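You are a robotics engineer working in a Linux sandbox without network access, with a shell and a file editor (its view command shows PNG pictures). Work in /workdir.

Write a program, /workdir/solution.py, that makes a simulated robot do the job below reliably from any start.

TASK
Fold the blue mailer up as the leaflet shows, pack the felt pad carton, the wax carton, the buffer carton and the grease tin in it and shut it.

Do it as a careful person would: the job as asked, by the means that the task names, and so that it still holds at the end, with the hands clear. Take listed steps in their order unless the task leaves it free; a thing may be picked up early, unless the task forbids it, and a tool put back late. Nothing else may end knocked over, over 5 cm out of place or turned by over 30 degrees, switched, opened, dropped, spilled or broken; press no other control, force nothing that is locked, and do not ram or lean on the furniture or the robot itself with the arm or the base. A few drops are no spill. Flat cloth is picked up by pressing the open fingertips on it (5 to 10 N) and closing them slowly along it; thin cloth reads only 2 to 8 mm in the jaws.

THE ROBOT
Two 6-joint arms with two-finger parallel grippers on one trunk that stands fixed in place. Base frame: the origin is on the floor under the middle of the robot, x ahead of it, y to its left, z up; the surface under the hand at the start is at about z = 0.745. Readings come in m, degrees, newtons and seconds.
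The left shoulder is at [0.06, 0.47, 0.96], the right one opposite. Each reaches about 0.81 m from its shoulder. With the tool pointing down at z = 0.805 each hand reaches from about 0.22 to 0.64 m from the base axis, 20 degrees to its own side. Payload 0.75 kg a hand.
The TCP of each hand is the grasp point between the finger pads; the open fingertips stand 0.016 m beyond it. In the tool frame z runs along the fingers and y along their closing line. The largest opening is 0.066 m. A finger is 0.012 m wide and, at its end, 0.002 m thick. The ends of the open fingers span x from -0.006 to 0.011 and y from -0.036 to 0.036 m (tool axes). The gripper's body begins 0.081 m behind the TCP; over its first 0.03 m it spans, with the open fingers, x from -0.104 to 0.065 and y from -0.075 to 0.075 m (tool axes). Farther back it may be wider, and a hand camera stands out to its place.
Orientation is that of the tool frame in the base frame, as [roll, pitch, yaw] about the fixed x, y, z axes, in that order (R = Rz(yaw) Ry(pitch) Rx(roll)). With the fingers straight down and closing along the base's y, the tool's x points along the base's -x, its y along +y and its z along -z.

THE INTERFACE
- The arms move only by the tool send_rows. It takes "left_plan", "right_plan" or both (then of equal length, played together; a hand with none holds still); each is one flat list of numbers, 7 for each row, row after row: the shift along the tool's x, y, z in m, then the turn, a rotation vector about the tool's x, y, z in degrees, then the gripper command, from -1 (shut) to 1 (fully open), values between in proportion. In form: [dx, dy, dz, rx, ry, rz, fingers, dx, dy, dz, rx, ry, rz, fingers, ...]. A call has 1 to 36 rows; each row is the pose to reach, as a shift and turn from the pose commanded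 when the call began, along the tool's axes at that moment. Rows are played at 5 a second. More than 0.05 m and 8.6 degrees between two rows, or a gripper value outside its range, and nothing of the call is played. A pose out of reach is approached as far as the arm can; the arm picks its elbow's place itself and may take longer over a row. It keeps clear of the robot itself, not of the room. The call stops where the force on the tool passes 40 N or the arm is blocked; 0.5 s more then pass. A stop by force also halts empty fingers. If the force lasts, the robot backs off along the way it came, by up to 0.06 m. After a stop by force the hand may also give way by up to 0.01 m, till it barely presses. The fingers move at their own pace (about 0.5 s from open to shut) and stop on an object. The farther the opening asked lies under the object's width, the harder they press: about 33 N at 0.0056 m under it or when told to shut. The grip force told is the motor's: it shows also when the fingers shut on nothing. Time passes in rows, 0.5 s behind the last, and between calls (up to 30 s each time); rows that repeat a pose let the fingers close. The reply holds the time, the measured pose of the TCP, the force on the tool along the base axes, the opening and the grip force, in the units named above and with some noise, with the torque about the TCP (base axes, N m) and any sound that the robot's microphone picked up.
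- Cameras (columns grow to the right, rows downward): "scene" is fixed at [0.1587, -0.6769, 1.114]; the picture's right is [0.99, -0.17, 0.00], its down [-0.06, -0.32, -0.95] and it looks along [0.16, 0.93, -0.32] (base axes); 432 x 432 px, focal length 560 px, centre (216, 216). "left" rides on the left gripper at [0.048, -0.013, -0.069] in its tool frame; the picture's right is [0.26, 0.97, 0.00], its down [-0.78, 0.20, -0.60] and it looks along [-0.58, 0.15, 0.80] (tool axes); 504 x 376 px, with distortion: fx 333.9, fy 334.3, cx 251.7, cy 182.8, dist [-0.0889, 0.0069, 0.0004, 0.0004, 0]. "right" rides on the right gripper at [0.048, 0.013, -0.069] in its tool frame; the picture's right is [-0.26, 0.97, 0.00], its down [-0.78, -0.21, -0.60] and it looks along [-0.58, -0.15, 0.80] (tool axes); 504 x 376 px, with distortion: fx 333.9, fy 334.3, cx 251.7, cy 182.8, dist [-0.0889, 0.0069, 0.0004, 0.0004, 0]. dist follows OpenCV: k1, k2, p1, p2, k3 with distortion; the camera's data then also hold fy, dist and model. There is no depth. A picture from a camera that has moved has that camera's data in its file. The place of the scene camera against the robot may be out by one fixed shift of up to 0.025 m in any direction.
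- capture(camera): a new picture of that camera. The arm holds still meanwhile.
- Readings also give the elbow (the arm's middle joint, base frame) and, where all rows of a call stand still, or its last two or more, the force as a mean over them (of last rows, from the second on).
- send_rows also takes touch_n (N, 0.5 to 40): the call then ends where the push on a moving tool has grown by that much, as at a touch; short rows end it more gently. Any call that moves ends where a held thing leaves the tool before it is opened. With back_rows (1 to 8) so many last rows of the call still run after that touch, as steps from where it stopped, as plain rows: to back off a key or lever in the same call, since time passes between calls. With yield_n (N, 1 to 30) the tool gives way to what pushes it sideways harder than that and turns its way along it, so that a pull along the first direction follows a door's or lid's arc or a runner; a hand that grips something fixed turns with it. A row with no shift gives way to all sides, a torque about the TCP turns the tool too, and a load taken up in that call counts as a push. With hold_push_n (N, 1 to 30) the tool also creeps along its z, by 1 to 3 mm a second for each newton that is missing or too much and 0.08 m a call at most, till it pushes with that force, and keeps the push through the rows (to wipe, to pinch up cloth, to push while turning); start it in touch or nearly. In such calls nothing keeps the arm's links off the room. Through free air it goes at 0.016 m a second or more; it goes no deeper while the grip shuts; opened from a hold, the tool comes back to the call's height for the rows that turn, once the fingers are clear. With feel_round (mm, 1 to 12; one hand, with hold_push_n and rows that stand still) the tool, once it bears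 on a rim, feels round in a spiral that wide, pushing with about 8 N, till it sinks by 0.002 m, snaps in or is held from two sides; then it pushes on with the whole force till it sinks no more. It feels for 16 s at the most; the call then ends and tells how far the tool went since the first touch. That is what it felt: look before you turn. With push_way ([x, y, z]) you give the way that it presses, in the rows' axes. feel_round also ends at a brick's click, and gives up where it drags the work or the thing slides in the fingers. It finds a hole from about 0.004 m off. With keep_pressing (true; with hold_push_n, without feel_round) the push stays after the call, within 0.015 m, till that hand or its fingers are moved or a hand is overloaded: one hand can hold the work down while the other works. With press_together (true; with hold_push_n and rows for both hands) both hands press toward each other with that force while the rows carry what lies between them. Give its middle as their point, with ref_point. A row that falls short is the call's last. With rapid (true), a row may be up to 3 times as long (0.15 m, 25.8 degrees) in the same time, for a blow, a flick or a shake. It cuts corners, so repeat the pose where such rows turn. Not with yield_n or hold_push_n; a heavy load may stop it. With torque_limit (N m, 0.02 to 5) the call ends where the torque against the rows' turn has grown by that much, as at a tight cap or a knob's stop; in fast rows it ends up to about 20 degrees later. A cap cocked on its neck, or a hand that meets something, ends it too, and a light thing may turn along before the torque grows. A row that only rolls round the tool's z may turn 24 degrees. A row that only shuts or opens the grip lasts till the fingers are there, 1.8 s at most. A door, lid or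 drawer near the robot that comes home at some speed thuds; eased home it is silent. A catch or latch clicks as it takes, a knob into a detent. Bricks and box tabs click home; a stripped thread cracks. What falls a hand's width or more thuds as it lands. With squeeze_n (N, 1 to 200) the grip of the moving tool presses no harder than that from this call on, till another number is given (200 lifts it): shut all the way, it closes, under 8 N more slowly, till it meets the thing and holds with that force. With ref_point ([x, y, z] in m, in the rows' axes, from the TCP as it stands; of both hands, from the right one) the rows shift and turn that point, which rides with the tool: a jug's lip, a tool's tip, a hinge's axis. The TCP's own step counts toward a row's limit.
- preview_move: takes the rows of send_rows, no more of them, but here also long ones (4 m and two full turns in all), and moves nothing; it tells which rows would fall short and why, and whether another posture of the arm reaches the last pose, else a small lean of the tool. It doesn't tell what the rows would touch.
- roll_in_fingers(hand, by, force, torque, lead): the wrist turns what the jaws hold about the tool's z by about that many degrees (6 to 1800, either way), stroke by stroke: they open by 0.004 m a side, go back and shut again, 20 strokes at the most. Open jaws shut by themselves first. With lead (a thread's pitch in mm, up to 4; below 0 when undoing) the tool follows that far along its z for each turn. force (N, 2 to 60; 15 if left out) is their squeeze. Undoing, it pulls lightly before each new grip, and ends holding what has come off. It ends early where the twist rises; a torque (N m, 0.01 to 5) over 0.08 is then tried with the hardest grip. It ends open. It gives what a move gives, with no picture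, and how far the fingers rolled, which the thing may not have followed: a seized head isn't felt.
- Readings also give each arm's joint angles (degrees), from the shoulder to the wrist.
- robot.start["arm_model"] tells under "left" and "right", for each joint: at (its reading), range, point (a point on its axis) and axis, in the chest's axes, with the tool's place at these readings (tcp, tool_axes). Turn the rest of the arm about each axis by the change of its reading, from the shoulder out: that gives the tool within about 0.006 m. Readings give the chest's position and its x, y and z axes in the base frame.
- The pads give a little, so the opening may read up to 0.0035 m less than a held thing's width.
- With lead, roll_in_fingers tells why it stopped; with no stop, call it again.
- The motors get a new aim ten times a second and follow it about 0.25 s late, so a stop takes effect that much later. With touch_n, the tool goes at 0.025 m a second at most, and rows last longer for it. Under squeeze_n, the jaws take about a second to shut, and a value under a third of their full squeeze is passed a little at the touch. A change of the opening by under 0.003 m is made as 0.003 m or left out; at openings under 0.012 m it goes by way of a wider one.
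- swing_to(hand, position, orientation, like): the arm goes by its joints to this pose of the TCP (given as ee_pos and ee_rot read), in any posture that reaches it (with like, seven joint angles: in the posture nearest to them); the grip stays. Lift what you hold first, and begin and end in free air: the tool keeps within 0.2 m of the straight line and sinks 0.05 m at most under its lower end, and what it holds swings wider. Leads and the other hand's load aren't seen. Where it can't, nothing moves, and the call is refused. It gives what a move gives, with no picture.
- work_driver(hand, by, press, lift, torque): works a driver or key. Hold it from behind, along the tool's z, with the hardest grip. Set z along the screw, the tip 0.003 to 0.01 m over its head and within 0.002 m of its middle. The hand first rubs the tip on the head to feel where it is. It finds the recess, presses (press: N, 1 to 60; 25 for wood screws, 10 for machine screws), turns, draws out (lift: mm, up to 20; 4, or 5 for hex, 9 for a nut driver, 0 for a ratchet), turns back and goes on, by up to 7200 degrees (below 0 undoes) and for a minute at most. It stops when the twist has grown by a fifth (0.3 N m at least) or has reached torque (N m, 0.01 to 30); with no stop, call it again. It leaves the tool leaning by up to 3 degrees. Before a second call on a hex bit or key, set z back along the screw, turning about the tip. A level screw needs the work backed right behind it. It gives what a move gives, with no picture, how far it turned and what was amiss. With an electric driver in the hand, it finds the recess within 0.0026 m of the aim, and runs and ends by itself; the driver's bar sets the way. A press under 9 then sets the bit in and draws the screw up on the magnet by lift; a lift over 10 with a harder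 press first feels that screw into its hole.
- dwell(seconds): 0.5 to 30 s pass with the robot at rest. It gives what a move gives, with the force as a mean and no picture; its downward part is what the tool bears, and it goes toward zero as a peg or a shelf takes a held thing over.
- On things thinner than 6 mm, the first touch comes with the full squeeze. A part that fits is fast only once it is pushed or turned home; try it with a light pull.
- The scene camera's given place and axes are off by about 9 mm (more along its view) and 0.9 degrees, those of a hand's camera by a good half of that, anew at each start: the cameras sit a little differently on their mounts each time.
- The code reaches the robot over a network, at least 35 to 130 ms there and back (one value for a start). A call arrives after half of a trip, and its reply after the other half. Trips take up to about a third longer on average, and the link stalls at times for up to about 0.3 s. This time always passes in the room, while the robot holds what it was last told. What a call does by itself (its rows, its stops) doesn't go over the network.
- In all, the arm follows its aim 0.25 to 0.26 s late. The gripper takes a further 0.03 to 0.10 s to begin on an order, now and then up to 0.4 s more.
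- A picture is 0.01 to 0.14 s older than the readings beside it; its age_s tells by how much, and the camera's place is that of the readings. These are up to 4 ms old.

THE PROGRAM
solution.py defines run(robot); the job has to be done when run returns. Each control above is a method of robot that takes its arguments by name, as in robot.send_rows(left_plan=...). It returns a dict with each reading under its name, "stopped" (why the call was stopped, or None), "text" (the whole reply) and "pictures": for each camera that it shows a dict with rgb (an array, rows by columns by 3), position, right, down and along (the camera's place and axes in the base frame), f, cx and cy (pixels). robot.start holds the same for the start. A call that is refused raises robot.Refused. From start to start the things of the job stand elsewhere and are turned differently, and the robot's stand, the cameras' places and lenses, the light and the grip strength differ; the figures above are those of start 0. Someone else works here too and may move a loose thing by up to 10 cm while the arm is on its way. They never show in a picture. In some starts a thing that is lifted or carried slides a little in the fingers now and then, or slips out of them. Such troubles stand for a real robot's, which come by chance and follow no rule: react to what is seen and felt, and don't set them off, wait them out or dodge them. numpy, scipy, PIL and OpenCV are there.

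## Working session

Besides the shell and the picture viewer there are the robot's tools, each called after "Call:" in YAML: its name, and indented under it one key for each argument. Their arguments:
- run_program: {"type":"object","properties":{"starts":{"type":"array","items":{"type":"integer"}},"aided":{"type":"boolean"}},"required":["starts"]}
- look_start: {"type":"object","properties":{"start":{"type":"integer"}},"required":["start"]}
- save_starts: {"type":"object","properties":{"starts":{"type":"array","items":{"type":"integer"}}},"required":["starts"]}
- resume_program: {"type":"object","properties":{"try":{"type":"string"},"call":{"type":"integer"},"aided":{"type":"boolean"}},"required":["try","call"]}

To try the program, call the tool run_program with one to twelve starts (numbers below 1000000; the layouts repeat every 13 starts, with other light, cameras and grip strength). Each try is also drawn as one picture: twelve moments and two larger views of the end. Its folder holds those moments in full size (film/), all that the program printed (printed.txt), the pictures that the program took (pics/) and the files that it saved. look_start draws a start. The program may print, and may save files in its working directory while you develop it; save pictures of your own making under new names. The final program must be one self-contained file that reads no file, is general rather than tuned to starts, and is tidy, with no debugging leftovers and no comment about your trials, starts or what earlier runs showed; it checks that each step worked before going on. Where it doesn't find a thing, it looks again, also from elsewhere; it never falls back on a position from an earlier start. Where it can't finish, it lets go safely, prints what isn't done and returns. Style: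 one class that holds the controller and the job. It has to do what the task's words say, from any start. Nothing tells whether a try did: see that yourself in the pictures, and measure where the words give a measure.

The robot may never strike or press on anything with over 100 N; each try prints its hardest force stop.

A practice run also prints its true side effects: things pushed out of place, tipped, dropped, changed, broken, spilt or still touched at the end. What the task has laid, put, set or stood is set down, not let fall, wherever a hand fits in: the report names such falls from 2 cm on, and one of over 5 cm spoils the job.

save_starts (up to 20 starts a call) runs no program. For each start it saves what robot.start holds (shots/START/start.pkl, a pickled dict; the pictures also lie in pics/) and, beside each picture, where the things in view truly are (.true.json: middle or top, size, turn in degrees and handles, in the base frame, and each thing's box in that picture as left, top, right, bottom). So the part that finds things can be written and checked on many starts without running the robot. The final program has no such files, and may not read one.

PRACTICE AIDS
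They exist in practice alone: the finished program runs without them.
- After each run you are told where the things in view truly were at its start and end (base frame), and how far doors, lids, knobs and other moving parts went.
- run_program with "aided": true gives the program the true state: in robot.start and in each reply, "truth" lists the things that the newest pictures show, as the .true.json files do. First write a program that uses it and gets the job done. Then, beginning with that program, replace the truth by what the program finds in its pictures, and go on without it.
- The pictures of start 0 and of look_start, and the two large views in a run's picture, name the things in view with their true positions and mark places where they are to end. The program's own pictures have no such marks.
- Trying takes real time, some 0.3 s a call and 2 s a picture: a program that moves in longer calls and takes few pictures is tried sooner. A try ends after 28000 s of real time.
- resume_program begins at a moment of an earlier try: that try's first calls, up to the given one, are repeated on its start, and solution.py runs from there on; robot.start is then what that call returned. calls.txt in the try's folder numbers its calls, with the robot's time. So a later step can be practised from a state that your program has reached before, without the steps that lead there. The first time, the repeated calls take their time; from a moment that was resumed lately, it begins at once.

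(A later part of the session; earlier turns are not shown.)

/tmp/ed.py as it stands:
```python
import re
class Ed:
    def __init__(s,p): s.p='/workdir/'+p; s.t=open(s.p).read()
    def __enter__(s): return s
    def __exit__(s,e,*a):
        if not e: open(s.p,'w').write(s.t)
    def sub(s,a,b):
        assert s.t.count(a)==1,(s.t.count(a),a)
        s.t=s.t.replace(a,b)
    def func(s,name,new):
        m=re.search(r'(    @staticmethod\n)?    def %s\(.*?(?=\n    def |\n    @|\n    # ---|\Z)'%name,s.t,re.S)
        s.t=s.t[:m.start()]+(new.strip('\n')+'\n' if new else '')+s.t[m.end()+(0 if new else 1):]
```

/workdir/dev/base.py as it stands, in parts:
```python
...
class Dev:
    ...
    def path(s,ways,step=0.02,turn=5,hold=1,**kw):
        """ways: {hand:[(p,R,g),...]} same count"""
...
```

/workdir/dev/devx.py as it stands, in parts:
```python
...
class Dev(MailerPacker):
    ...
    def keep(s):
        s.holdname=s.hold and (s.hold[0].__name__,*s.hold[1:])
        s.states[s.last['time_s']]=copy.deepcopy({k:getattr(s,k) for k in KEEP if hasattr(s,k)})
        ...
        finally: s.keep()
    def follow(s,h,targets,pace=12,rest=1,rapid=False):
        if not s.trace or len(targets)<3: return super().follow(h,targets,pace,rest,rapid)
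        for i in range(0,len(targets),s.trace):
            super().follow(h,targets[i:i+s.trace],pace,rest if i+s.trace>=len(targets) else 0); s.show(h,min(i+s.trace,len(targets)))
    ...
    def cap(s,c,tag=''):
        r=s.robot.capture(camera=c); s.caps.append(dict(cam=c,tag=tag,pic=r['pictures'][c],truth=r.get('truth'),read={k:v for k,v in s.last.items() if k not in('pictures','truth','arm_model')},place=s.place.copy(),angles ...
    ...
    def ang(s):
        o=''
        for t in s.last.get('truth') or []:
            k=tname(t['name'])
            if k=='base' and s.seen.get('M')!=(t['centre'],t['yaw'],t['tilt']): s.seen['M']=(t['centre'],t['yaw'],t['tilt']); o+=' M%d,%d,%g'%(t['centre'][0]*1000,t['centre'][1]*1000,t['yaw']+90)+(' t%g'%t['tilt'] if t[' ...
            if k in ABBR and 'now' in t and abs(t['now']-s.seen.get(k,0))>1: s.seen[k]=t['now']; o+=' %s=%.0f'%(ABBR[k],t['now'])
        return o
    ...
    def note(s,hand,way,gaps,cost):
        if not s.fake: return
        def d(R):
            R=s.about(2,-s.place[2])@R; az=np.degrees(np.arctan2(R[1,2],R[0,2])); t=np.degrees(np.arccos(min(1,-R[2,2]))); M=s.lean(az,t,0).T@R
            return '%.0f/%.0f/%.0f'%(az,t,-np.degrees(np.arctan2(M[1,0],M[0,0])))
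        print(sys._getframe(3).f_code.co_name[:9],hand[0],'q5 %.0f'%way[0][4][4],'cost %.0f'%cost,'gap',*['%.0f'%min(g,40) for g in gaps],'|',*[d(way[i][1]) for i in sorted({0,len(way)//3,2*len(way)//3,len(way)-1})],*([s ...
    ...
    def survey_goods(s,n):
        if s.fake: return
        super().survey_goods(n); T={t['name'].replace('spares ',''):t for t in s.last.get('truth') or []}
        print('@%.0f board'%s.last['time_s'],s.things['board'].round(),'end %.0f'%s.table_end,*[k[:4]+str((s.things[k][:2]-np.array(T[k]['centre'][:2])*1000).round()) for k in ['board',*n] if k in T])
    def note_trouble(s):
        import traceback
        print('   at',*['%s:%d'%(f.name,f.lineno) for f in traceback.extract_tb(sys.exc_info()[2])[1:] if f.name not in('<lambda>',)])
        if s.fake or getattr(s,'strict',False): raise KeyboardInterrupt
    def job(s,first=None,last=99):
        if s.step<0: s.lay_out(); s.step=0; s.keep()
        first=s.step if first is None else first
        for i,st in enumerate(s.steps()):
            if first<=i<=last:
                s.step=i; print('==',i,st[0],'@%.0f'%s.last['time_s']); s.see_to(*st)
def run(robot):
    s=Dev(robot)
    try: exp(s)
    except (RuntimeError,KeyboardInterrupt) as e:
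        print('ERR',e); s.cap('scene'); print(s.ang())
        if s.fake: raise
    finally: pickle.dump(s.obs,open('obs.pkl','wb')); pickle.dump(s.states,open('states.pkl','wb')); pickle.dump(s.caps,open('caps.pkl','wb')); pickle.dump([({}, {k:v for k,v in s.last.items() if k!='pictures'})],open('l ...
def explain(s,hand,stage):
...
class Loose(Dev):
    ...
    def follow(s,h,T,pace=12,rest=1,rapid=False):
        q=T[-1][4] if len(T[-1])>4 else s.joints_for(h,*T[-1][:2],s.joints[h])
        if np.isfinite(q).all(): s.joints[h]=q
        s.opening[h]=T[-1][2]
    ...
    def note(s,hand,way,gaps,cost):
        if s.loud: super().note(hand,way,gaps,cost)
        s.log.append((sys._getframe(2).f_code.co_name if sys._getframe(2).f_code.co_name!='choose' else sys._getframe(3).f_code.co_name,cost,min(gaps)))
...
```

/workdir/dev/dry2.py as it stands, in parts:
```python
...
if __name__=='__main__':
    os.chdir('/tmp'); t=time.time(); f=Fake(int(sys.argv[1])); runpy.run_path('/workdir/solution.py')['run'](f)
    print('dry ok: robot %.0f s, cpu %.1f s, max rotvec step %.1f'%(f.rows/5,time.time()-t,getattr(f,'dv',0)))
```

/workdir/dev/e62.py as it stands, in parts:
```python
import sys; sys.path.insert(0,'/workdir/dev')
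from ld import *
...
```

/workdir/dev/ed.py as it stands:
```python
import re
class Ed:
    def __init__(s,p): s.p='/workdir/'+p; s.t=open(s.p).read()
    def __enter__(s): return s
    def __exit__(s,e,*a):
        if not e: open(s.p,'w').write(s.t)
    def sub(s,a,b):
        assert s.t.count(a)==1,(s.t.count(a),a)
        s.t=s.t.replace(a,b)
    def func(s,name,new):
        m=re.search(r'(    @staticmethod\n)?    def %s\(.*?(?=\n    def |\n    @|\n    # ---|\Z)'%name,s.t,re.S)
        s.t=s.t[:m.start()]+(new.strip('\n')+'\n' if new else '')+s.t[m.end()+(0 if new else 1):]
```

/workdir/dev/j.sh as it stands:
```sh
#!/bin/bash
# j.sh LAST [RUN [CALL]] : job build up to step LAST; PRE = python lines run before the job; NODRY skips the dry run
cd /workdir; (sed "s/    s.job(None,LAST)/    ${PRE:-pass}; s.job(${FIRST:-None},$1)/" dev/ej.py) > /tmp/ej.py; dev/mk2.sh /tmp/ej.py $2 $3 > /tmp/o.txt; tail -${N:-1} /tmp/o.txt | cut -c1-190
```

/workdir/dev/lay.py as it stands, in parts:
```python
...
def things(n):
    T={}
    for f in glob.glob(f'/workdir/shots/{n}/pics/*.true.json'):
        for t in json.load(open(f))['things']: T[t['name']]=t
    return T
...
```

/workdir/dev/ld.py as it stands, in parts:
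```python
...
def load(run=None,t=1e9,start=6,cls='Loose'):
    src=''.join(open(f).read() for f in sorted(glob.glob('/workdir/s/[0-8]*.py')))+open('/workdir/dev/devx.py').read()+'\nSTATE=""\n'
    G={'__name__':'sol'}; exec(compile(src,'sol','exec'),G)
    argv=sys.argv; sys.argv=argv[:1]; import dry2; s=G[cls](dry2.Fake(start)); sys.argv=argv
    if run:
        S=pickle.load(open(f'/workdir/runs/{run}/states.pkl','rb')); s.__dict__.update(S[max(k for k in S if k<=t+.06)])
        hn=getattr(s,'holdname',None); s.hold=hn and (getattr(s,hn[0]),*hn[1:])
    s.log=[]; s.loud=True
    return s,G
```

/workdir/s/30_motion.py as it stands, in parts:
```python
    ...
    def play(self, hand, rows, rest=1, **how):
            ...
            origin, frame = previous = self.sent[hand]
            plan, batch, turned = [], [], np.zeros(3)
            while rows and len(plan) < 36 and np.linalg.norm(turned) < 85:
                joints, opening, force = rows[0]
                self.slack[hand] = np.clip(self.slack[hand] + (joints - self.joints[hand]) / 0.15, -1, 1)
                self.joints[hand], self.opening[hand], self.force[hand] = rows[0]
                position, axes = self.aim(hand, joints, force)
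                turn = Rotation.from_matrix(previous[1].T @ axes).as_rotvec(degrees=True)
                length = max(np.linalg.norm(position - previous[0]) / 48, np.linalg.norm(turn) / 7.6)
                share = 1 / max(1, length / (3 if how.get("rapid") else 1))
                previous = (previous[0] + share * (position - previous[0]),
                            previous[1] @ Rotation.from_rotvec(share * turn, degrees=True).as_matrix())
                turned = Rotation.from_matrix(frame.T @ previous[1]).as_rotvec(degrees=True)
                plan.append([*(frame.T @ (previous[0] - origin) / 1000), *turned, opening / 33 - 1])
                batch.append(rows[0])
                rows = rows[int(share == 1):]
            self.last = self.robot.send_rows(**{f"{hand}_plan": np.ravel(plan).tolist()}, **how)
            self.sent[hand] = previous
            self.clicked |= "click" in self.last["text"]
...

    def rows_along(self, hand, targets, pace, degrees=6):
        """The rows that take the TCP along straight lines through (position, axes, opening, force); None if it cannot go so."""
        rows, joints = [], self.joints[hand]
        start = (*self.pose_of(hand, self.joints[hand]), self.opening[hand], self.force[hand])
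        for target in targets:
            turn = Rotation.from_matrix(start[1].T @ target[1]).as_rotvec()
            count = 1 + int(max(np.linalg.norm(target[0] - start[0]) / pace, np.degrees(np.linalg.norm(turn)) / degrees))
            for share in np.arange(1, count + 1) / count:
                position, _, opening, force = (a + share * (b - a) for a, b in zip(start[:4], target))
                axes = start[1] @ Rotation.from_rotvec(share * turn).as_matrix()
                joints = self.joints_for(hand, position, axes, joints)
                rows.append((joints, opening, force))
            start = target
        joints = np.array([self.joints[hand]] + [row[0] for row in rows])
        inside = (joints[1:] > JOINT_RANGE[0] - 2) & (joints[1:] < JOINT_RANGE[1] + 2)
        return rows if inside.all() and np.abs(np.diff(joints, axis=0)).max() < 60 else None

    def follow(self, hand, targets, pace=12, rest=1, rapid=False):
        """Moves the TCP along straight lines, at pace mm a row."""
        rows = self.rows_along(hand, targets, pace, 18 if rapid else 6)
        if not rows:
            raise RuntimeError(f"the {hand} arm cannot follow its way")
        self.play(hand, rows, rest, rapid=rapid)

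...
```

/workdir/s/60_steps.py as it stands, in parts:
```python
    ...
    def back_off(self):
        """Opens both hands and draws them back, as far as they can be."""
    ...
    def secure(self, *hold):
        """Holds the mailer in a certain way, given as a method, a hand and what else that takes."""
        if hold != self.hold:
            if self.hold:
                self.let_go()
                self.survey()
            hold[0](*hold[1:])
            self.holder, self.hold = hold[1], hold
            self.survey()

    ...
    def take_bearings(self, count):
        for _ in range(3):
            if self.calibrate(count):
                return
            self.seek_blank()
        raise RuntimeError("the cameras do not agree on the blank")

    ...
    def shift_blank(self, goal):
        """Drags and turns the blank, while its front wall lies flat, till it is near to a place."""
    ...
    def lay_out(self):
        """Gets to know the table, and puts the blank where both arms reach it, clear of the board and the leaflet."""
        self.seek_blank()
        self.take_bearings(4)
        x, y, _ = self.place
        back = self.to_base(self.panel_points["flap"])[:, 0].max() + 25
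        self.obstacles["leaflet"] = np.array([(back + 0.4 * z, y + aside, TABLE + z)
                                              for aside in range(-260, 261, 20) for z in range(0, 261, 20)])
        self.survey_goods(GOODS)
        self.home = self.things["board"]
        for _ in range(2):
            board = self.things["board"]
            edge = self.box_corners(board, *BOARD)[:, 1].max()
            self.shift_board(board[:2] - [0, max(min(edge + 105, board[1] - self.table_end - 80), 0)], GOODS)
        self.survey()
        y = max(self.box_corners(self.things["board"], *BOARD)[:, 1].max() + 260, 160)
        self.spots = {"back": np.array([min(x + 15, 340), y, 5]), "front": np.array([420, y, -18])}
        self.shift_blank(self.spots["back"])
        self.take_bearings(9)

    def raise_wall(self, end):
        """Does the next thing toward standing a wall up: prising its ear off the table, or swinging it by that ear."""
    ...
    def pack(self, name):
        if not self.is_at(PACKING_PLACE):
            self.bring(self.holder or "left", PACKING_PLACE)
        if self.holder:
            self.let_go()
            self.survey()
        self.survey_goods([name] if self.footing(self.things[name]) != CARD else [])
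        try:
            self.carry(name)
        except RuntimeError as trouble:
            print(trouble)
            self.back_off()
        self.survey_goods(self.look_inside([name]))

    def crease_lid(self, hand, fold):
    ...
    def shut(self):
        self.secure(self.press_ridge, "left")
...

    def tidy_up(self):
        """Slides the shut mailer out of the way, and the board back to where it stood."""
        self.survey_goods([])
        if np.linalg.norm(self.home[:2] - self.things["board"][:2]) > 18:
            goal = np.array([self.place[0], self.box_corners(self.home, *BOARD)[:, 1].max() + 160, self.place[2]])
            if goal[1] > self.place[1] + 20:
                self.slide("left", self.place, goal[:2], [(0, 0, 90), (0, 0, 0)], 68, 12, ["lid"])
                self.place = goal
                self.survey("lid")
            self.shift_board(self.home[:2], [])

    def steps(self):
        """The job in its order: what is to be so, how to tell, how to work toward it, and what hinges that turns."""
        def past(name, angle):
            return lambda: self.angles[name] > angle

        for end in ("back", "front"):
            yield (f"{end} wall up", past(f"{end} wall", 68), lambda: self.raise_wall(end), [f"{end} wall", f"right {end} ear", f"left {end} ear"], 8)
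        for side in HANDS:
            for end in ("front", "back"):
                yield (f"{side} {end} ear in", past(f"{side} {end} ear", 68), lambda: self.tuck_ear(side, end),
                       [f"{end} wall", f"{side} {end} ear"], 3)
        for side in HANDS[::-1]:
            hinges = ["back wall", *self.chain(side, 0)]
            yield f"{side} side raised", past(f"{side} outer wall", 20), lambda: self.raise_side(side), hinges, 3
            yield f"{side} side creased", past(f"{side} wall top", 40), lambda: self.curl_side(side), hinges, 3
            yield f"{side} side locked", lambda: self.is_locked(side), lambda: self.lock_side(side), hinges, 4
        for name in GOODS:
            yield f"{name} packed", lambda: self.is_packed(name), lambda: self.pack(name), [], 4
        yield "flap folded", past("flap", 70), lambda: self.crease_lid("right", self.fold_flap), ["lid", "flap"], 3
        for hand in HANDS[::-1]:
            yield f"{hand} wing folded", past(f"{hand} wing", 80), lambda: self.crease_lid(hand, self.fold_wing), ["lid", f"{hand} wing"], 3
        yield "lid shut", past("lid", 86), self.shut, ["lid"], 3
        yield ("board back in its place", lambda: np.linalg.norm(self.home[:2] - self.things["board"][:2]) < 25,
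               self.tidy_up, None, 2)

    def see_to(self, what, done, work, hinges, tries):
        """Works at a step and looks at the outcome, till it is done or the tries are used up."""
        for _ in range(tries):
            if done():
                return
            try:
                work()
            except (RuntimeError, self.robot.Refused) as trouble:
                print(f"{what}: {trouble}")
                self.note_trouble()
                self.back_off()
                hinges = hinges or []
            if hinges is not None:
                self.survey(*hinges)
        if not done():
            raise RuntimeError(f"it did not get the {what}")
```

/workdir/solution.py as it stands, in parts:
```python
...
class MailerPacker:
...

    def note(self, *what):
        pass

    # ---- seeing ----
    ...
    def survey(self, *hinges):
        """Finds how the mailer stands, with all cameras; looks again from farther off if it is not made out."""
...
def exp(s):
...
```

View /workdir/runs/109_start6/film.png

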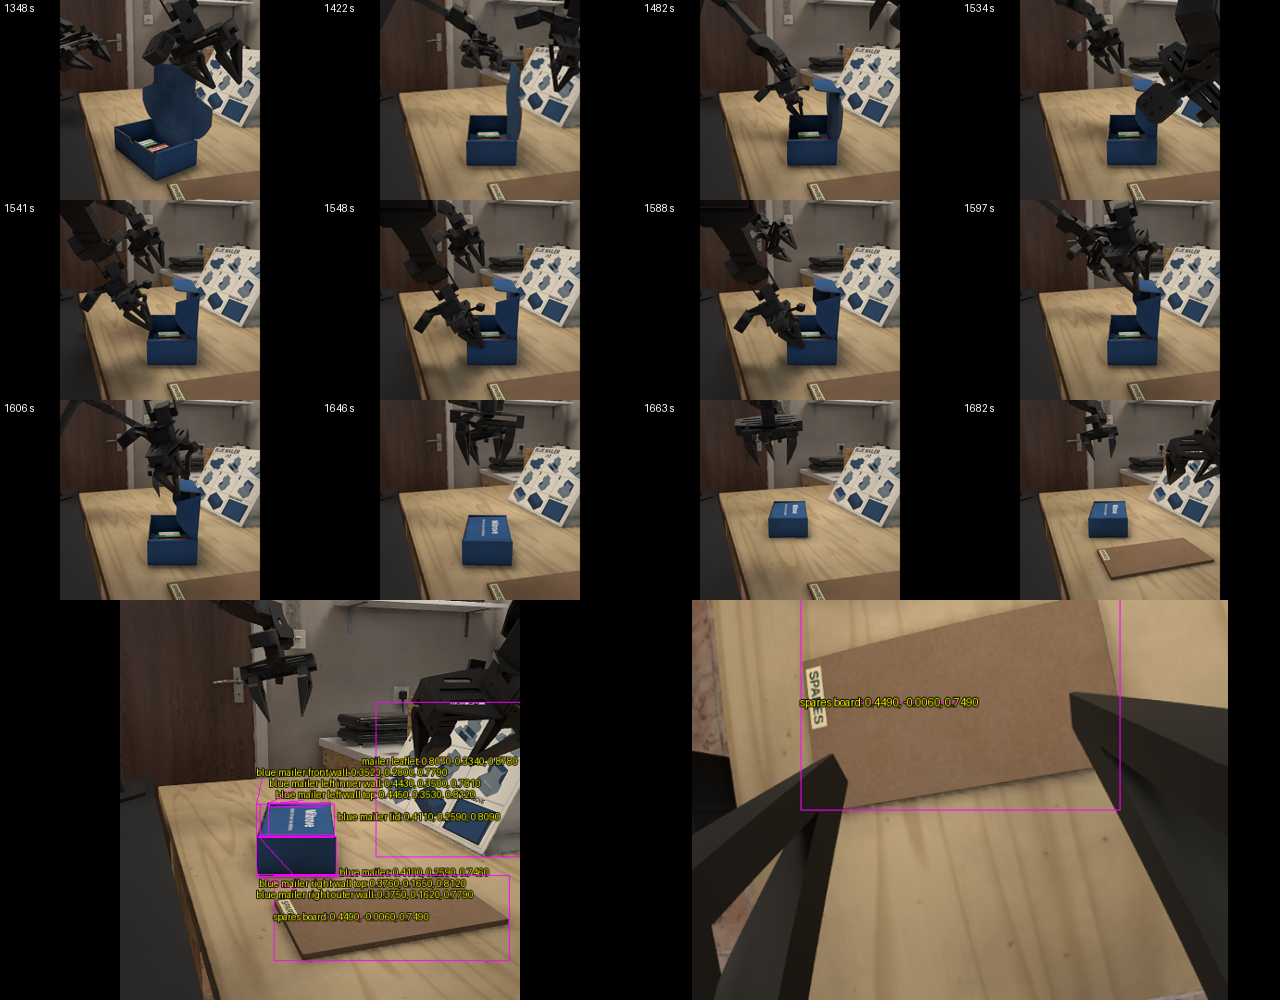

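```bash
cd /workdir && cat dev/mk2.sh; for r in runs/085_* runs/08[6-9]_* runs/09[0-5]_* runs/10[5-9]*; do echo $r $(stat -c %y $r/solution.py | cut -c12-19) $(stat -c %y $r/film.png | cut -c12-19) $(tail -1 $r/calls.txt | cut -d' ' -f2); done; du -sh runs; df -h /workdir | tail -1; nproc
```

```text
#!/bin/bash
# mk2.sh experiment.py [RUN [CALL]] -> solution.py (dev build, with the controller state of that moment inlined), then dry run
cd /workdir; cat s/[0-8]*.py dev/devx.py "$1" > solution.py
python3 - $2 $3 <<'P' >> solution.py
import sys,glob,pickle,base64,zlib,os
st=''
if len(sys.argv)>1:
    d=glob.glob(f'/workdir/runs/{sys.argv[1]}' if '_' in sys.argv[1] else f'/workdir/runs/{int(sys.argv[1]):03d}_*')[0]; L=[l.split() for l in open(d+'/calls.txt') if l.split()[0].isdigit()]
    c=sys.argv[2] if len(sys.argv)>2 else L[-1][0]; c=[l[0] for l in L if int(l[0])<=int(c) and l[-1]!='capture'][-1]; t=[float(l[1]) for l in L if l[0]==c][0]
    if os.path.exists(d+'/states.pkl'):
        S=pickle.load(open(d+'/states.pkl','rb')); t2=max(float(l[1]) for i,l in enumerate(L) if int(l[0])>=int(c) and all(m[-1]=='capture' for m in L[int(c):i+1])); k=max(x for x in S if x<=t+.06); st=base64.b64encode(zlib.compress(pickle.dumps(S[k]))).decode(); print('state at',k,'for',os.path.basename(d),'call',c,'time',t,file=sys.stderr)
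print(f'STATE={st!r}')
P
ulimit -v 5000000; python3 -u dev/dry2.py ${START:-4} $2 2>/tmp/err || grep -v "^ *[~^]*$" /tmp/err | tail -${TB:-3}
runs/085_start0 15:02:47 00:00:00 55.3
runs/085_start12 15:02:47 00:00:00 24.8
runs/085_start4 15:02:47 00:00:00 183.6
runs/085_start5 15:03:06 00:00:00 23.9
runs/085_start8 15:02:47 00:00:00 198.0
runs/086_start1 15:11:13 00:00:00 260.2
runs/086_start11 15:11:13 00:00:00 141.6
runs/087_start0 15:29:37 00:00:00 50.0
runs/087_start12 15:29:37 00:00:00 328.1
runs/087_start6 15:29:37 00:00:00 176.1
runs/088_start6 15:36:57 00:00:00 91.3
runs/089_start6 15:38:43 00:00:00 134.1
runs/090_start6 15:41:46 00:00:00 203.3
runs/091_start6 16:15:10 00:00:00 174.7
runs/092_start12 16:19:40 00:00:00 394.8
runs/093_start6 16:35:57 00:00:00 480.6
runs/094_start6 16:50:28 00:00:00 153.0
runs/095_start6 16:54:14 00:00:00 539.8
runs/105_start6 19:28:00 00:00:00 1179.1
runs/106_start6 20:09:24 00:00:00 1321.7
runs/107_start6 20:27:04 00:00:00 1413.7
runs/108_start6 20:37:48 00:00:00 1722.2
runs/109_start6 21:00:23 00:00:00 1682.3
1.1G	runs
/dev/vda        252G  2.6G   79G   4% /
2
```

```bash
cd /workdir && cat > /tmp/p.py <<'EOF'
import sys; sys.path.insert(0,'/workdir/dev')
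from ed import Ed
with Ed('s/30_motion.py') as e:
    e.sub('''                length = max(np.linalg.norm(position - previous[0]) / 48, np.linalg.norm(turn) / 7.6)
                share = 1 / max(1, length / (3 if how.get("rapid") else 1))
''','''                share = 1 / max(1, np.linalg.norm(position - previous[0]) / 48, np.linalg.norm(turn) / 7.6)
''')
    e.sub("def rows_along(self, hand, targets, pace, degrees=6):","def rows_along(self, hand, targets, pace):")
    e.sub("np.degrees(np.linalg.norm(turn)) / degrees))","np.degrees(np.linalg.norm(turn)) / 6))")
    e.sub("pace=12, rest=1, rapid=False):","pace=12, rest=1):")
    e.sub("pace, 18 if rapid else 6)","pace)")
    e.sub("rest, rapid=rapid)","rest)")
with Ed('s/60_steps.py') as e:
    e.sub('''        self.home = self.things["board"]
''','''        if self.home is None:
            self.home = self.things["board"]
''')
    e.sub('''        self.spots = {"back": np.array([min(x + 15, 340), y, 5]), "front": np.array([420, y, -18])}
        self.shift_blank(self.spots["back"])
        self.take_bearings(9)
''','''        spots = {"back": np.array([min(x + 15, 340), y, 5]), "front": np.array([420, y, -18])}
        self.shift_blank(spots["back"])
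        self.take_bearings(9)
        self.spots = spots
''')
    e.sub('''        for end in ("back", "front"):
            yield (f"{end} wall up"''','''        yield "blank laid out", lambda: self.spots is not None, self.lay_out, None, 3
        for end in ("back", "front"):
            yield (f"{end} wall up"''')
    e.sub('''                self.back_off()
                hinges = hinges or []
''','''                self.back_off()
''')
    e.sub('''            raise RuntimeError(f"it did not get the {what}")''','''            raise RuntimeError(f"no success in {tries} tries")

    def run(self):
        """Does the job; where it cannot, it lets go and says what is left undone."""
        steps = self.steps()
        for step in steps:
            try:
                self.see_to(*step)
            except (RuntimeError, self.robot.Refused) as trouble:
                self.back_off()
                print(f"Not done ({trouble}): {', '.join([step[0], *(rest[0] for rest in steps)])}.")
                return
        print("The mailer is folded, packed and shut.")''')
    e.sub('''        self.survey_goods([])
        if np.linalg.norm(self.home''','''        self.survey()
        self.survey_goods([])
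        if np.linalg.norm(self.home''')
    e.sub('''                self.survey("lid")
''','''                self.survey()
''')
with Ed('dev/devx.py') as e:
    e.sub("def follow(s,h,targets,pace=12,rest=1,rapid=False):","def follow(s,h,targets,pace=12,rest=1):")
    e.sub("return super().follow(h,targets,pace,rest,rapid)","return super().follow(h,targets,pace,rest)")
    e.sub('''        if s.step<0: s.lay_out(); s.step=0; s.keep()
        first=s.step if first is None else first
        for i,st in enumerate(s.steps()):''','''        first=s.step if first is None else first
        for i,st in enumerate(s.steps(),-1):''')
    e.sub('''def run(robot):
    s=Dev(robot)
    try: exp(s)
''','''import builtins
LINES=[]
def print(*a):
    LINES.append(' '.join(map(str,a)))
    if LOUD: builtins.print(*a)
LOUD=True
def run(robot):
    global LOUD
    s=Dev(robot); LOUD=s.fake
    try: exp(s); print('DONE @%.0f'%s.last['time_s'])
''')
    e.sub("    finally: pickle.dump(s.obs","    except Exception:\n        import traceback; print(traceback.format_exc()[-600:])\n        if s.fake: raise\n    finally: open('trace.txt','w').write('\\n'.join(LINES)+'\\n'); builtins.print(LINES[-1][:80]); pickle.dump(s.obs")
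    e.sub("    def note_trouble(s):\n","    def note_trouble(s):\n        if not s.fake: s.cap('scene'); print('   TROUBLE @%.1f'%s.last['time_s'],s.ang())\n")
EOF
python3 /tmp/p.py; cat > dev/final.py <<'EOF'
import glob,re
src=''.join(open(f).read() for f in sorted(glob.glob('/workdir/s/[0-8]*.py')))
src=re.sub(r'(?m)^ *self\.(show|note|note_trouble)\(.*\)\n','',src)
src=src.replace('    def note(self, *what):\n        pass\n','')
src=re.sub(r'\n{3,}(?=    )','\n\n',src).rstrip()+'\n\n\ndef run(robot):\n    MailerPacker(robot).run()\n'
compile(src,'s','exec'); open('/workdir/solution.py','w').write(src); print(src.count('\n'),'lines')
EOF
START=6 N=3 dev/j.sh 20; grep -c . /tmp/o.txt; awk '/cost/{c=$6; if(c>100) print}' /tmp/o.txt | cut -c1-200
```

```text
DONE @0
DONE @0
dry ok: robot 1007 s, cpu 24.6 s, max rotvec step 7.9
147
fold_wall l q5 -69 cost 122 gap 40 32 32 22 17 28 23 21 14 14 15 17 15 15 -1 15 15 15 15 31 40 | -90/50/90 -94/60/137 -97/50/-105 -94/70/178 lw:b[-104  -22  -98] 0 lfe:b[ 22   0 -32] 32
crease_si r q5 43 cost 126 gap 40 34 40 40 9 9 9 9 9 9 2 9 9 9 9 40 | 60/21/-62 42/14/-43 -73/36/76 -45/14/45 rfe:b[-33  19 -78] 3 fw:b[-52  25 -90] 6
roll_side r q5 62 cost 129 gap 24 24 26 29 15 9 2 3 2 2 2 | 78/56/97 78/56/97 43/28/133 -11/20/-168 rw:b[-116   -4  -92] 4 lid:b[-116  -18  -94] 4
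crease_si l q5 25 cost 121 gap 40 33 39 34 9 9 9 9 9 7 -0 9 9 9 9 32 | -60/21/62 -42/14/43 73/36/-76 45/14/-45 lfe:b[-33  21 -80] 1 fw:b[ -37   75 -115] 4
roll_side l q5 -50 cost 138 gap 21 23 25 17 24 18 12 4 7 5 3 | -66/57/-103 -55/60/-109 -31/36/-144 11/20/168 fw:f 5 lw:b[-121   10  -90] 9
```

Call:
run_program:
  starts: [0,1,5,8]
  aided: true

```text
start 0: the program ran to its end; ended at 899 s after 499 calls; force stops 0; side effects: spares kit was pushed out of place; spares box front is still touched; picture: runs/110_start0/film.png
truly, at the start (base frame, m): blue mailer middle [0.284, 0.305, 0.746], turned -96.0 degrees; felt pad carton middle [0.331, -0.221, 0.763], turned 160.0 degrees; blue mailer inside top [0.288, 0.305, 0.748], turned -96.0 degrees; wax carton middle [0.354, -0.157, 0.763], turned 160.0 degrees; buffer carton middle [0.376, -0.095, 0.763], turned 160.0 degrees; grease tin middle [0.361, -0.015, 0.763], turned 160.0 degrees; spares board middle [0.364, -0.129, 0.749], turned 160.0 degrees; blue mailer right back ear middle [0.362, 0.168, 0.746], turned to 0.0 degrees (shut 90.0, open 0.0); blue mailer back wall middle [0.377, 0.295, 0.746], turned to -0.0 degrees (shut 90.0, open 0.0); blue mailer right outer wall middle [0.269, 0.17, 0.746], turned to 0.0 degrees (shut 90.0, open 0.0); blue mailer right lid wing middle [0.457, 0.169, 0.746], turned to 0.0 degrees (shut 90.0, open 0.0); blue mailer right wall top middle [0.265, 0.134, 0.746], turned to 0.0 degrees (shut 90.0, open 0.0); blue mailer right inner wall middle [0.261, 0.099, 0.746], turned to 0.0 degrees (shut 90.0, open 0.0); blue mailer lid middle [0.469, 0.284, 0.746], turned to -0.0 degrees (shut 90.0, open 0.0); blue mailer right front ear middle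 [0.177, 0.189, 0.746], turned to -0.0 degrees (shut 90.0, open 0.0); blue mailer front wall middle [0.19, 0.315, 0.746], turned to 0.0 degrees (shut 90.0, open 0.0)
truly, at the end (base frame, m): blue mailer middle [0.423, 0.07, 0.747], turned -63.0 degrees; felt pad carton middle [0.322, -0.354, 0.763], turned 154.0 degrees; blue mailer inside top [0.426, 0.072, 0.748], turned -63.0 degrees; wax carton middle [0.352, -0.293, 0.763], turned 154.0 degrees; buffer carton middle [0.38, -0.233, 0.763], turned 154.0 degrees; grease tin middle [0.373, -0.152, 0.763], turned 154.0 degrees; blue mailer front wall middle [0.368, 0.042, 0.779], turned to 89.0 degrees (shut 90.0, open 0.0); blue mailer right wall top middle [0.469, -0.019, 0.812], turned to 80.0 degrees (shut 90.0, open 0.0); blue mailer right inner wall middle [0.467, -0.016, 0.781], turned to 100.1 degrees (shut 90.0, open 0.0); blue mailer right outer wall middle [0.47, -0.022, 0.779], turned to 89.7 degrees (shut 90.0, open 0.0); blue mailer back wall middle [0.479, 0.099, 0.779], turned to 87.5 degrees (shut 90.0, open 0.0); blue mailer left front ear middle [0.344, 0.147, 0.778], turned to 79.5 degrees (shut 90.0, open 0.0); blue mailer lid middle [0.483, 0.101, 0.871], turned to -0.8 degrees (shut 90.0, open 0.0); blue mailer right lid wing middle [0.537, -0.001, 0.872], turned to -1.4 degrees (shut 90.0, open 0.0); blue mailer left back ear middle [0.406, 0.182, 0.779], turned to 74.1 degrees (shut 90.0, open 0.0); blue mailer left outer wall middle [0.36, 0.191, 0.749], turned to 4.3 degrees (shut 90.0, open 0.0)
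truly, parts that move: blue mailer right back ear turns from 90 (shut) to 0 (open) degrees: 0 at the start, -8.9 to 142.6 on the way, 89.5 at the end; blue mailer back wall turns from 90 (shut) to 0 (open) degrees: -0 at the start, -0 to 147 on the way, 87.5 at the end; blue mailer right outer wall turns from 90 (shut) to 0 (open) degrees: 0 at the start, 0 to 90.5 on the way, 89.7 at the end; blue mailer right lid wing turns from 90 (shut) to 0 (open) degrees: 0 at the start, -1.5 to 2.3 on the way, -1.4 at the end; blue mailer right wall top turns from 90 (shut) to 0 (open) degrees: 0 at the start, 0 to 113.7 on the way, 80 at the end; blue mailer right inner wall turns from 90 (shut) to 0 (open) degrees: 0 at the start, -0.8 to 122.9 on the way, 100.1 at the end; blue mailer lid turns from 90 (shut) to 0 (open) degrees: -0 at the start, -1.1 to 0.6 on the way, -0.8 at the end; blue mailer right front ear turns from 90 (shut) to 0 (open) degrees: -0 at the start, -9.8 to 166.6 on the way, 89.6 at the end
 M423,70,27 lfe=80

start 1: the program ran to its end; ended at 1529 s after 885 calls; force stops 1, the hardest at 40 N; side effects: none; picture: runs/110_start1/film.png
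truly, at the start (base frame, m): blue mailer middle [0.404, 0.181, 0.746], turned -75.0 degrees; felt pad carton middle [0.688, -0.327, 0.763], turned -116.0 degrees; blue mailer inside top [0.408, 0.182, 0.748], turned -75.0 degrees; wax carton middle [0.627, -0.297, 0.763], turned -116.0 degrees; buffer carton middle [0.568, -0.268, 0.763], turned -116.0 degrees; grease tin middle [0.487, -0.275, 0.763], turned -116.0 degrees; spares board middle [0.6, -0.284, 0.749], turned -116.0 degrees; blue mailer right front ear middle [0.348, 0.034, 0.746], turned to -0.0 degrees (shut 90.0, open 0.0); blue mailer front wall middle [0.314, 0.156, 0.746], turned to 0.0 degrees (shut 90.0, open 0.0); blue mailer right outer wall middle [0.44, 0.05, 0.746], turned to 0.0 degrees (shut 90.0, open 0.0); blue mailer right wall top middle [0.449, 0.015, 0.746], turned to 0.0 degrees (shut 90.0, open 0.0); blue mailer right inner wall middle [0.459, -0.019, 0.746], turned to 0.0 degrees (shut 90.0, open 0.0); blue mailer left front ear middle [0.281, 0.28, 0.746], turned to -0.0 degrees (shut 90.0, open 0.0); blue mailer right back ear middle [0.527, 0.082, 0.746], turned to 0.0 degrees (shut 90.0, open 0.0); blue mailer back wall middle [0.495, 0.206, 0.746], turned to -0.0 degrees (shut 90.0, open 0.0); blue mailer left outer wall middle [0.369, 0.312, 0.746], turned to 0.0 degrees (shut 90.0, open 0.0)
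truly, at the end (base frame, m): blue mailer left wall top middle [0.447, 0.161, 0.812], turned to 81.0 degrees (shut 90.0, open 0.0); blue mailer right wall top middle [0.378, -0.027, 0.812], turned to 80.3 degrees (shut 90.0, open 0.0); blue mailer left lid wing middle [0.444, 0.15, 0.785], turned to 97.0 degrees (shut 90.0, open 0.0); blue mailer left outer wall middle [0.448, 0.164, 0.779], turned to 89.6 degrees (shut 90.0, open 0.0); blue mailer left inner wall middle [0.446, 0.157, 0.781], turned to 98.3 degrees (shut 90.0, open 0.0); blue mailer right lid wing middle [0.381, -0.018, 0.785], turned to 93.2 degrees (shut 90.0, open 0.0); blue mailer right inner wall middle [0.379, -0.023, 0.781], turned to 99.0 degrees (shut 90.0, open 0.0); blue mailer right outer wall middle [0.376, -0.03, 0.779], turned to 89.7 degrees (shut 90.0, open 0.0); blue mailer lid middle [0.413, 0.067, 0.809], turned to 91.0 degrees (shut 90.0, open 0.0); blue mailer front wall middle [0.354, 0.089, 0.779], turned to 89.2 degrees (shut 90.0, open 0.0); blue mailer tuck flap middle [0.357, 0.088, 0.778], turned to 88.6 degrees (shut 90.0, open 0.0); blue mailer back wall middle [0.469, 0.046, 0.779], turned to 91.2 degrees (shut 90.0, open 0.0); mailer leaflet middle [0.853, 0.127, 0.878], turned -89.0 degrees; spares board middle [0.6, -0.284, 0.749], turned -116.0 degrees
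truly, parts that move: blue mailer right front ear turns from 90 (shut) to 0 (open) degrees: -0 at the start, -9.8 to 171.3 on the way, 89.6 at the end; blue mailer front wall turns from 90 (shut) to 0 (open) degrees: 0 at the start, 0 to 148.3 on the way, 89.2 at the end; blue mailer right outer wall turns from 90 (shut) to 0 (open) degrees: 0 at the start, 0 to 90.4 on the way, 89.7 at the end; blue mailer right wall top turns from 90 (shut) to 0 (open) degrees: 0 at the start, -0.6 to 114.8 on the way, 80.3 at the end; blue mailer right inner wall turns from 90 (shut) to 0 (open) degrees: 0 at the start, -0.7 to 113.5 on the way, 99 at the end; blue mailer left front ear turns from 90 (shut) to 0 (open) degrees: -0 at the start, -34.1 to 162.6 on the way, 89.5 at the end; blue mailer right back ear turns from 90 (shut) to 0 (open) degrees: 0 at the start, -9.6 to 145.2 on the way, 89.6 at the end; blue mailer back wall turns from 90 (shut) to 0 (open) degrees: -0 at the start, -0 to 147.6 on the way, 91.2 at the end
DONE @1528

start 5: the program ran to its end; ended at 1251 s after 678 calls; force stops 1, the hardest at 40 N; side effects: spares kit was pushed out of place; picture: runs/110_start5/film.png
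truly, at the start (base frame, m): blue mailer middle [0.372, 0.346, 0.746], turned -95.0 degrees; felt pad carton middle [0.607, -0.103, 0.763], turned -69.0 degrees; blue mailer inside top [0.376, 0.346, 0.748], turned -95.0 degrees; wax carton middle [0.543, -0.127, 0.763], turned -69.0 degrees; buffer carton middle [0.481, -0.151, 0.763], turned -69.0 degrees; grease tin middle [0.431, -0.215, 0.763], turned -69.0 degrees; blue mailer right outer wall middle [0.36, 0.211, 0.746], turned to 0.0 degrees (shut 90.0, open 0.0); blue mailer right wall top middle [0.357, 0.175, 0.746], turned to 0.0 degrees (shut 90.0, open 0.0); blue mailer right back ear middle [0.453, 0.211, 0.746], turned to 0.0 degrees (shut 90.0, open 0.0); blue mailer right front ear middle [0.268, 0.227, 0.746], turned to -0.0 degrees (shut 90.0, open 0.0); blue mailer right inner wall middle [0.354, 0.14, 0.746], turned to 0.0 degrees (shut 90.0, open 0.0); blue mailer back wall middle [0.466, 0.338, 0.746], turned to -0.0 degrees (shut 90.0, open 0.0); blue mailer front wall middle [0.279, 0.354, 0.746], turned to 0.0 degrees (shut 90.0, open 0.0); blue mailer right lid wing middle [0.548, 0.214, 0.746], turned to 0.0 degrees (shut 90.0, open 0.0); blue mailer lid middle [0.558, 0.33, 0.746], turned to -0.0 degrees (shut 90.0, open 0.0); blue mailer left outer wall middle [0.384, 0.482, 0.746], turned to 0.0 degrees (shut 90.0, open 0.0)
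truly, at the end (base frame, m): blue mailer middle [0.357, 0.037, 0.746], turned -78.0 degrees; felt pad carton middle [0.602, -0.184, 0.763], turned -68.0 degrees; blue mailer inside top [0.361, 0.037, 0.748], turned -78.0 degrees; wax carton middle [0.539, -0.209, 0.763], turned -68.0 degrees; buffer carton middle [0.477, -0.234, 0.763], turned -68.0 degrees; grease tin middle [0.429, -0.299, 0.763], turned -68.0 degrees; blue mailer right lid wing middle [0.444, -0.063, 0.872], turned to -1.4 degrees (shut 90.0, open 0.0); blue mailer tuck flap middle [0.42, 0.051, 0.96], turned to 0.0 degrees (shut 90.0, open 0.0); blue mailer right wall top middle [0.378, -0.061, 0.812], turned to 80.3 degrees (shut 90.0, open 0.0); blue mailer lid middle [0.418, 0.05, 0.871], turned to -0.4 degrees (shut 90.0, open 0.0); blue mailer left lid wing middle [0.393, 0.164, 0.872], turned to 1.2 degrees (shut 90.0, open 0.0); blue mailer left wall top middle [0.335, 0.134, 0.812], turned to 80.1 degrees (shut 90.0, open 0.0); blue mailer right back ear middle [0.412, -0.054, 0.778], turned to 89.5 degrees (shut 90.0, open 0.0); blue mailer right outer wall middle [0.379, -0.065, 0.779], turned to 89.6 degrees (shut 90.0, open 0.0); blue mailer left front ear middle [0.302, 0.127, 0.778], turned to 89.6 degrees (shut 90.0, open 0.0); blue mailer right inner wall middle [0.377, -0.058, 0.781], turned to 99.0 degrees (shut 90.0, open 0.0)
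truly, parts that move: blue mailer right outer wall turns from 90 (shut) to 0 (open) degrees: 0 at the start, 0 to 90.4 on the way, 89.6 at the end; blue mailer right wall top turns from 90 (shut) to 0 (open) degrees: 0 at the start, 0 to 116.8 on the way, 80.3 at the end; blue mailer right back ear turns from 90 (shut) to 0 (open) degrees: 0 at the start, -9.4 to 144.2 on the way, 89.5 at the end; blue mailer right front ear turns from 90 (shut) to 0 (open) degrees: -0 at the start, -10.1 to 170 on the way, 89.6 at the end; blue mailer right inner wall turns from 90 (shut) to 0 (open) degrees: 0 at the start, -0.6 to 112.5 on the way, 99 at the end; blue mailer back wall turns from 90 (shut) to 0 (open) degrees: -0 at the start, -0 to 147.2 on the way, 89.4 at the end; blue mailer front wall turns from 90 (shut) to 0 (open) degrees: 0 at the start, 0 to 148.4 on the way, 89.6 at the end; blue mailer right lid wing turns from 90 (shut) to 0 (open) degrees: 0 at the start, -1.4 to 2.6 on the way, -1.4 at the end
 M357,37,12

start 8: the program ran to its end; ended at 505 s after 329 calls; force stops 7, the hardest at 47 N; side effects: none; picture: runs/110_start8/film.png
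truly, at the start (base frame, m): blue mailer middle [0.322, 0.092, 0.746], turned -75.0 degrees; felt pad carton middle [0.477, -0.218, 0.763], turned -23.0 degrees; blue mailer inside top [0.326, 0.093, 0.748], turned -75.0 degrees; wax carton middle [0.45, -0.281, 0.763], turned -23.0 degrees; buffer carton middle [0.425, -0.341, 0.763], turned -23.0 degrees; grease tin middle [0.436, -0.422, 0.763], turned -23.0 degrees; spares board middle [0.439, -0.308, 0.749], turned -23.0 degrees; blue mailer front wall middle [0.231, 0.068, 0.746], turned to 0.0 degrees (shut 90.0, open 0.0); blue mailer right front ear middle [0.265, -0.055, 0.746], turned to -0.0 degrees (shut 90.0, open 0.0); blue mailer right outer wall middle [0.357, -0.04, 0.746], turned to 0.0 degrees (shut 90.0, open 0.0); blue mailer right inner wall middle [0.375, -0.108, 0.746], turned to 0.0 degrees (shut 90.0, open 0.0); blue mailer right wall top middle [0.366, -0.074, 0.746], turned to 0.0 degrees (shut 90.0, open 0.0); blue mailer back wall middle [0.413, 0.116, 0.746], turned to -0.0 degrees (shut 90.0, open 0.0); blue mailer right back ear middle [0.444, -0.008, 0.746], turned to 0.0 degrees (shut 90.0, open 0.0); blue mailer left front ear middle [0.2, 0.191, 0.746], turned to -0.0 degrees (shut 90.0, open 0.0); blue mailer left outer wall middle [0.287, 0.223, 0.746], turned to 0.0 degrees (shut 90.0, open 0.0)
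truly, at the end (base frame, m): blue mailer middle [0.321, 0.154, 0.747], turned -84.0 degrees; felt pad carton middle [0.477, -0.218, 0.763], turned -23.0 degrees; blue mailer inside top [0.324, 0.155, 0.748], turned -84.0 degrees; wax carton middle [0.45, -0.281, 0.763], turned -23.0 degrees; buffer carton middle [0.425, -0.341, 0.763], turned -23.0 degrees; grease tin middle [0.436, -0.422, 0.763], turned -23.0 degrees; blue mailer left inner wall middle [0.298, 0.36, 0.747], turned to -0.0 degrees (shut 90.0, open 0.0); blue mailer left wall top middle [0.301, 0.325, 0.747], turned to -0.0 degrees (shut 90.0, open 0.0); blue mailer front wall middle [0.227, 0.144, 0.747], turned to 0.1 degrees (shut 90.0, open 0.0); blue mailer right front ear middle [0.243, 0.017, 0.747], turned to 0.1 degrees (shut 90.0, open 0.0); blue mailer right outer wall middle [0.336, 0.019, 0.747], turned to 0.0 degrees (shut 90.0, open 0.0); blue mailer left outer wall middle [0.305, 0.29, 0.747], turned to 0.0 degrees (shut 90.0, open 0.0); blue mailer right wall top middle [0.34, -0.016, 0.747], turned to 0.0 degrees (shut 90.0, open 0.0); blue mailer left front ear middle [0.214, 0.271, 0.747], turned to 0.1 degrees (shut 90.0, open 0.0); blue mailer right inner wall middle [0.344, -0.051, 0.747], turned to -0.0 degrees (shut 90.0, open 0.0); blue mailer right back ear middle [0.427, 0.038, 0.747], turned to 0.0 degrees (shut 90.0, open 0.0)
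truly, parts that move: blue mailer front wall turns from 90 (shut) to 0 (open) degrees: 0 at the start, 0 to 0.1 on the way, 0.1 at the end; blue mailer right front ear turns from 90 (shut) to 0 (open) degrees: -0 at the start, -0 to 0.1 on the way, 0.1 at the end; blue mailer right outer wall turns from 90 (shut) to 0 (open) degrees: 0 at the start, 0 to 0.1 on the way, 0 at the end; blue mailer right inner wall turns from 90 (shut) to 0 (open) degrees: 0 at the start, 0 to 0 on the way, -0 at the end; blue mailer right wall top turns from 90 (shut) to 0 (open) degrees: 0 at the start, 0 to 0 on the way, 0 at the end; blue mailer back wall turns from 90 (shut) to 0 (open) degrees: -0 at the start, -0 to -0 on the way, -0 at the end; blue mailer right back ear turns from 90 (shut) to 0 (open) degrees: 0 at the start, 0 to 0 on the way, 0 at the end; blue mailer left front ear turns from 90 (shut) to 0 (open) degrees: -0 at the start, -0 to 0.1 on the way, 0.1 at the end
 M321,154,6
```

```bash
cd /workdir; cat > dev/sum.sh <<'EOF'
#!/bin/bash
# sum.sh RUN : step times and troubles of each try
for d in /workdir/runs/$1*; do echo "$(basename $d): $(grep '^== ' $d/trace.txt | awk '{printf "%s%s ",$2,$NF}')"; grep -v '^[@=]' $d/trace.txt | grep -v TROUBLE | cut -c1-${W:-150} | head -${H:-12}; done
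EOF
chmod +x dev/sum.sh; dev/sum.sh 110; echo; tail -22 runs/110_start0/trace.txt | cut -c1-170
```

```text
110_start0: -1@0 0@261 1@358 2@472 3@537 4@559 5@617 6@644 7@670 8@708 9@809 
ERR no success in 3 tries
 M423,70,27 lfe=80
110_start1: -1@0 0@255 1@338 2@534 3@606 4@632 5@691 6@716 7@744 8@782 9@895 10@944 11@969 12@1034 13@1122 14@1172 15@1235 16@1279 17@1367 18@1409 19@1474 20@1528 
front wall up: the left arm was stopped: stopped in row 4 (left hand): the force on the tool passed its limit at 40 N (the readings are from after the
   at raise_wall:1418 shift_blank:1386 slide:926 follow:1642 follow:356 play:1639 play:314
front wall up: the left hand did not get hold
   at raise_wall:1423 fold_wall:1013 pinch:1694 pinch:855
DONE @1528
110_start5: -1@0 0@348 1@440 2@556 3@630 4@653 5@718 6@749 7@778 8@817 9@932 10@997 11@1026 12@1094 
blank laid out: the left arm was stopped: stopped in row 5 (left hand): the force on the tool passed its limit at 40 N (the readings are from after th
   at lay_out:1410 shift_blank:1390 survey:746 park:739 travel:488 play:1639 play:314
the right arm cannot reach there
the right arm cannot reach there
the right arm cannot reach there
the right arm cannot reach there
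ERR no success in 4 tries
 M357,37,12
110_start8: -1@0 0@239 
back wall up: the left arm was stopped: stopped in row 2 (left hand): the force on the tool passed its limit at 40 N (the readings are from after the 
   at raise_wall:1423 fold_wall:1011 settle:374 play:1639 play:314
back wall up: the left arm was stopped: stopped in row 5 (left hand): the force on the tool passed its limit at 42 N (the readings are from after the 
   at raise_wall:1423 fold_wall:1012 follow:1642 follow:356 play:1639 play:314
back wall up: the left arm was stopped: stopped in row 2 (left hand): the force on the tool passed its limit at 40 N (the readings are from after the 
   at raise_wall:1423 fold_wall:1011 settle:374 play:1639 play:314
back wall up: the left arm was stopped: stopped in row 4 (left hand): the force on the tool passed its limit at 47 N (the readings are from after the 
   at raise_wall:1423 fold_wall:1012 follow:1642 follow:356 play:1639 play:314
back wall up: the left arm was stopped: stopped in row 2 (left hand): the force on the tool passed its limit at 40 N (the readings are from after the 
   at raise_wall:1423 fold_wall:1011 settle:374 play:1639 play:314
back wall up: the left arm was stopped: stopped in row 7 (left hand): the force on the tool passed its limit at 46 N (the readings are from after the 
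   at raise_wall:1423 fold_wall:1012 follow:1642 follow:356 play:1639 play:314

@767.8 rolled r -6,-99,20 e 6,-7,6 F -9,-14,11 w9.0  M349,141,13 riw=123 row=90 rfe=90 rwt=56 rbe=90 lfe=81 fw=80
@778 obs34 0.12 351,143,12 e2,-6,-1 lfe=81(76) rbe=79(90)
@782 obs35 0.28 351,143,12 e2,-6,-1 lfe=81(76) rbe=79(90)
@786.9 pinch l -64,41,48 e -1,1,-0 F -4,6,3 w2.9  M351,149,12 riw=119 rwt=61 fw=83 lfe=76 lbe=74 bw=85 rw=-2
@792.0 sq200 rock6 r -8,-98,20 e 0,0,-0 F 8,10,2 w8.2  fw=84
@794.8 sq14 rock4 r -7,-97,19 e 0,1,-0 F 8,10,0 w9.0 
@796.1 sq14 rock-7 r -9,-98,19 e -1,-0,-1 F -9,-11,7 w8.6  riw=109 rwt=71 fw=86
@797.8 sq14 rock-5 r -9,-99,18 e -1,-0,-2 F -4,-6,8 w9.5  riw=103 rwt=78
@799.5 sq14 rock-4 r -6,-99,18 e 2,-1,-2 F -4,-7,8 w12.4  M351,150,13 riw=100 rwt=80 heard: click, click
@801.2 seated r -5,-100,17 e 3,-2,-2 F -1,-3,10 w16.2  M352,150,13
@809 obs36 0.10 353,146,13 e1,-5,0 bw=87 lfe=81(76) row=100? rwt=9(80) riw=91(100)
== 9 left side raised @809
@819 obs37 0.14 353,146,13 e2,-4,0 rwt=9(80)
@826 obs38 0.15 353,145,13 e2,-5,0 row=95(90) rwt=9(80) riw=91(100)
@830.0 pinch r -64,-22,49 e -1,3,1 F -10,-10,2 w2.3  M351,150,13 fw=88 bw=88
@832 obs39 0.13 352,144,13 e1,-6,-1 row=97(90) rwt=9(80) riw=91(100)
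@840 obs40 0.14 425,65,27 e2,-5,0 row=95(90) rwt=8(80) riw=90(100)
@862 obs41 0.09 429,64,27 e3,-4,0 bw=87 low=7? lwt=10? liw=10? row=97(90) rwt=9(80) riw=90(100)
@880 obs42 0.08 425,67,28 e3,-4,-0 bw=87 low=7? lwt=11? liw=12? row=97(90) rwt=9(80) riw=90(100)
@898 obs43 0.09 426,66,28 e3,-4,1 bw=87 low=7? lwt=15? liw=9? row=96(90) rwt=9(80) riw=90(100)
ERR no success in 3 tries
 M423,70,27 lfe=80
```

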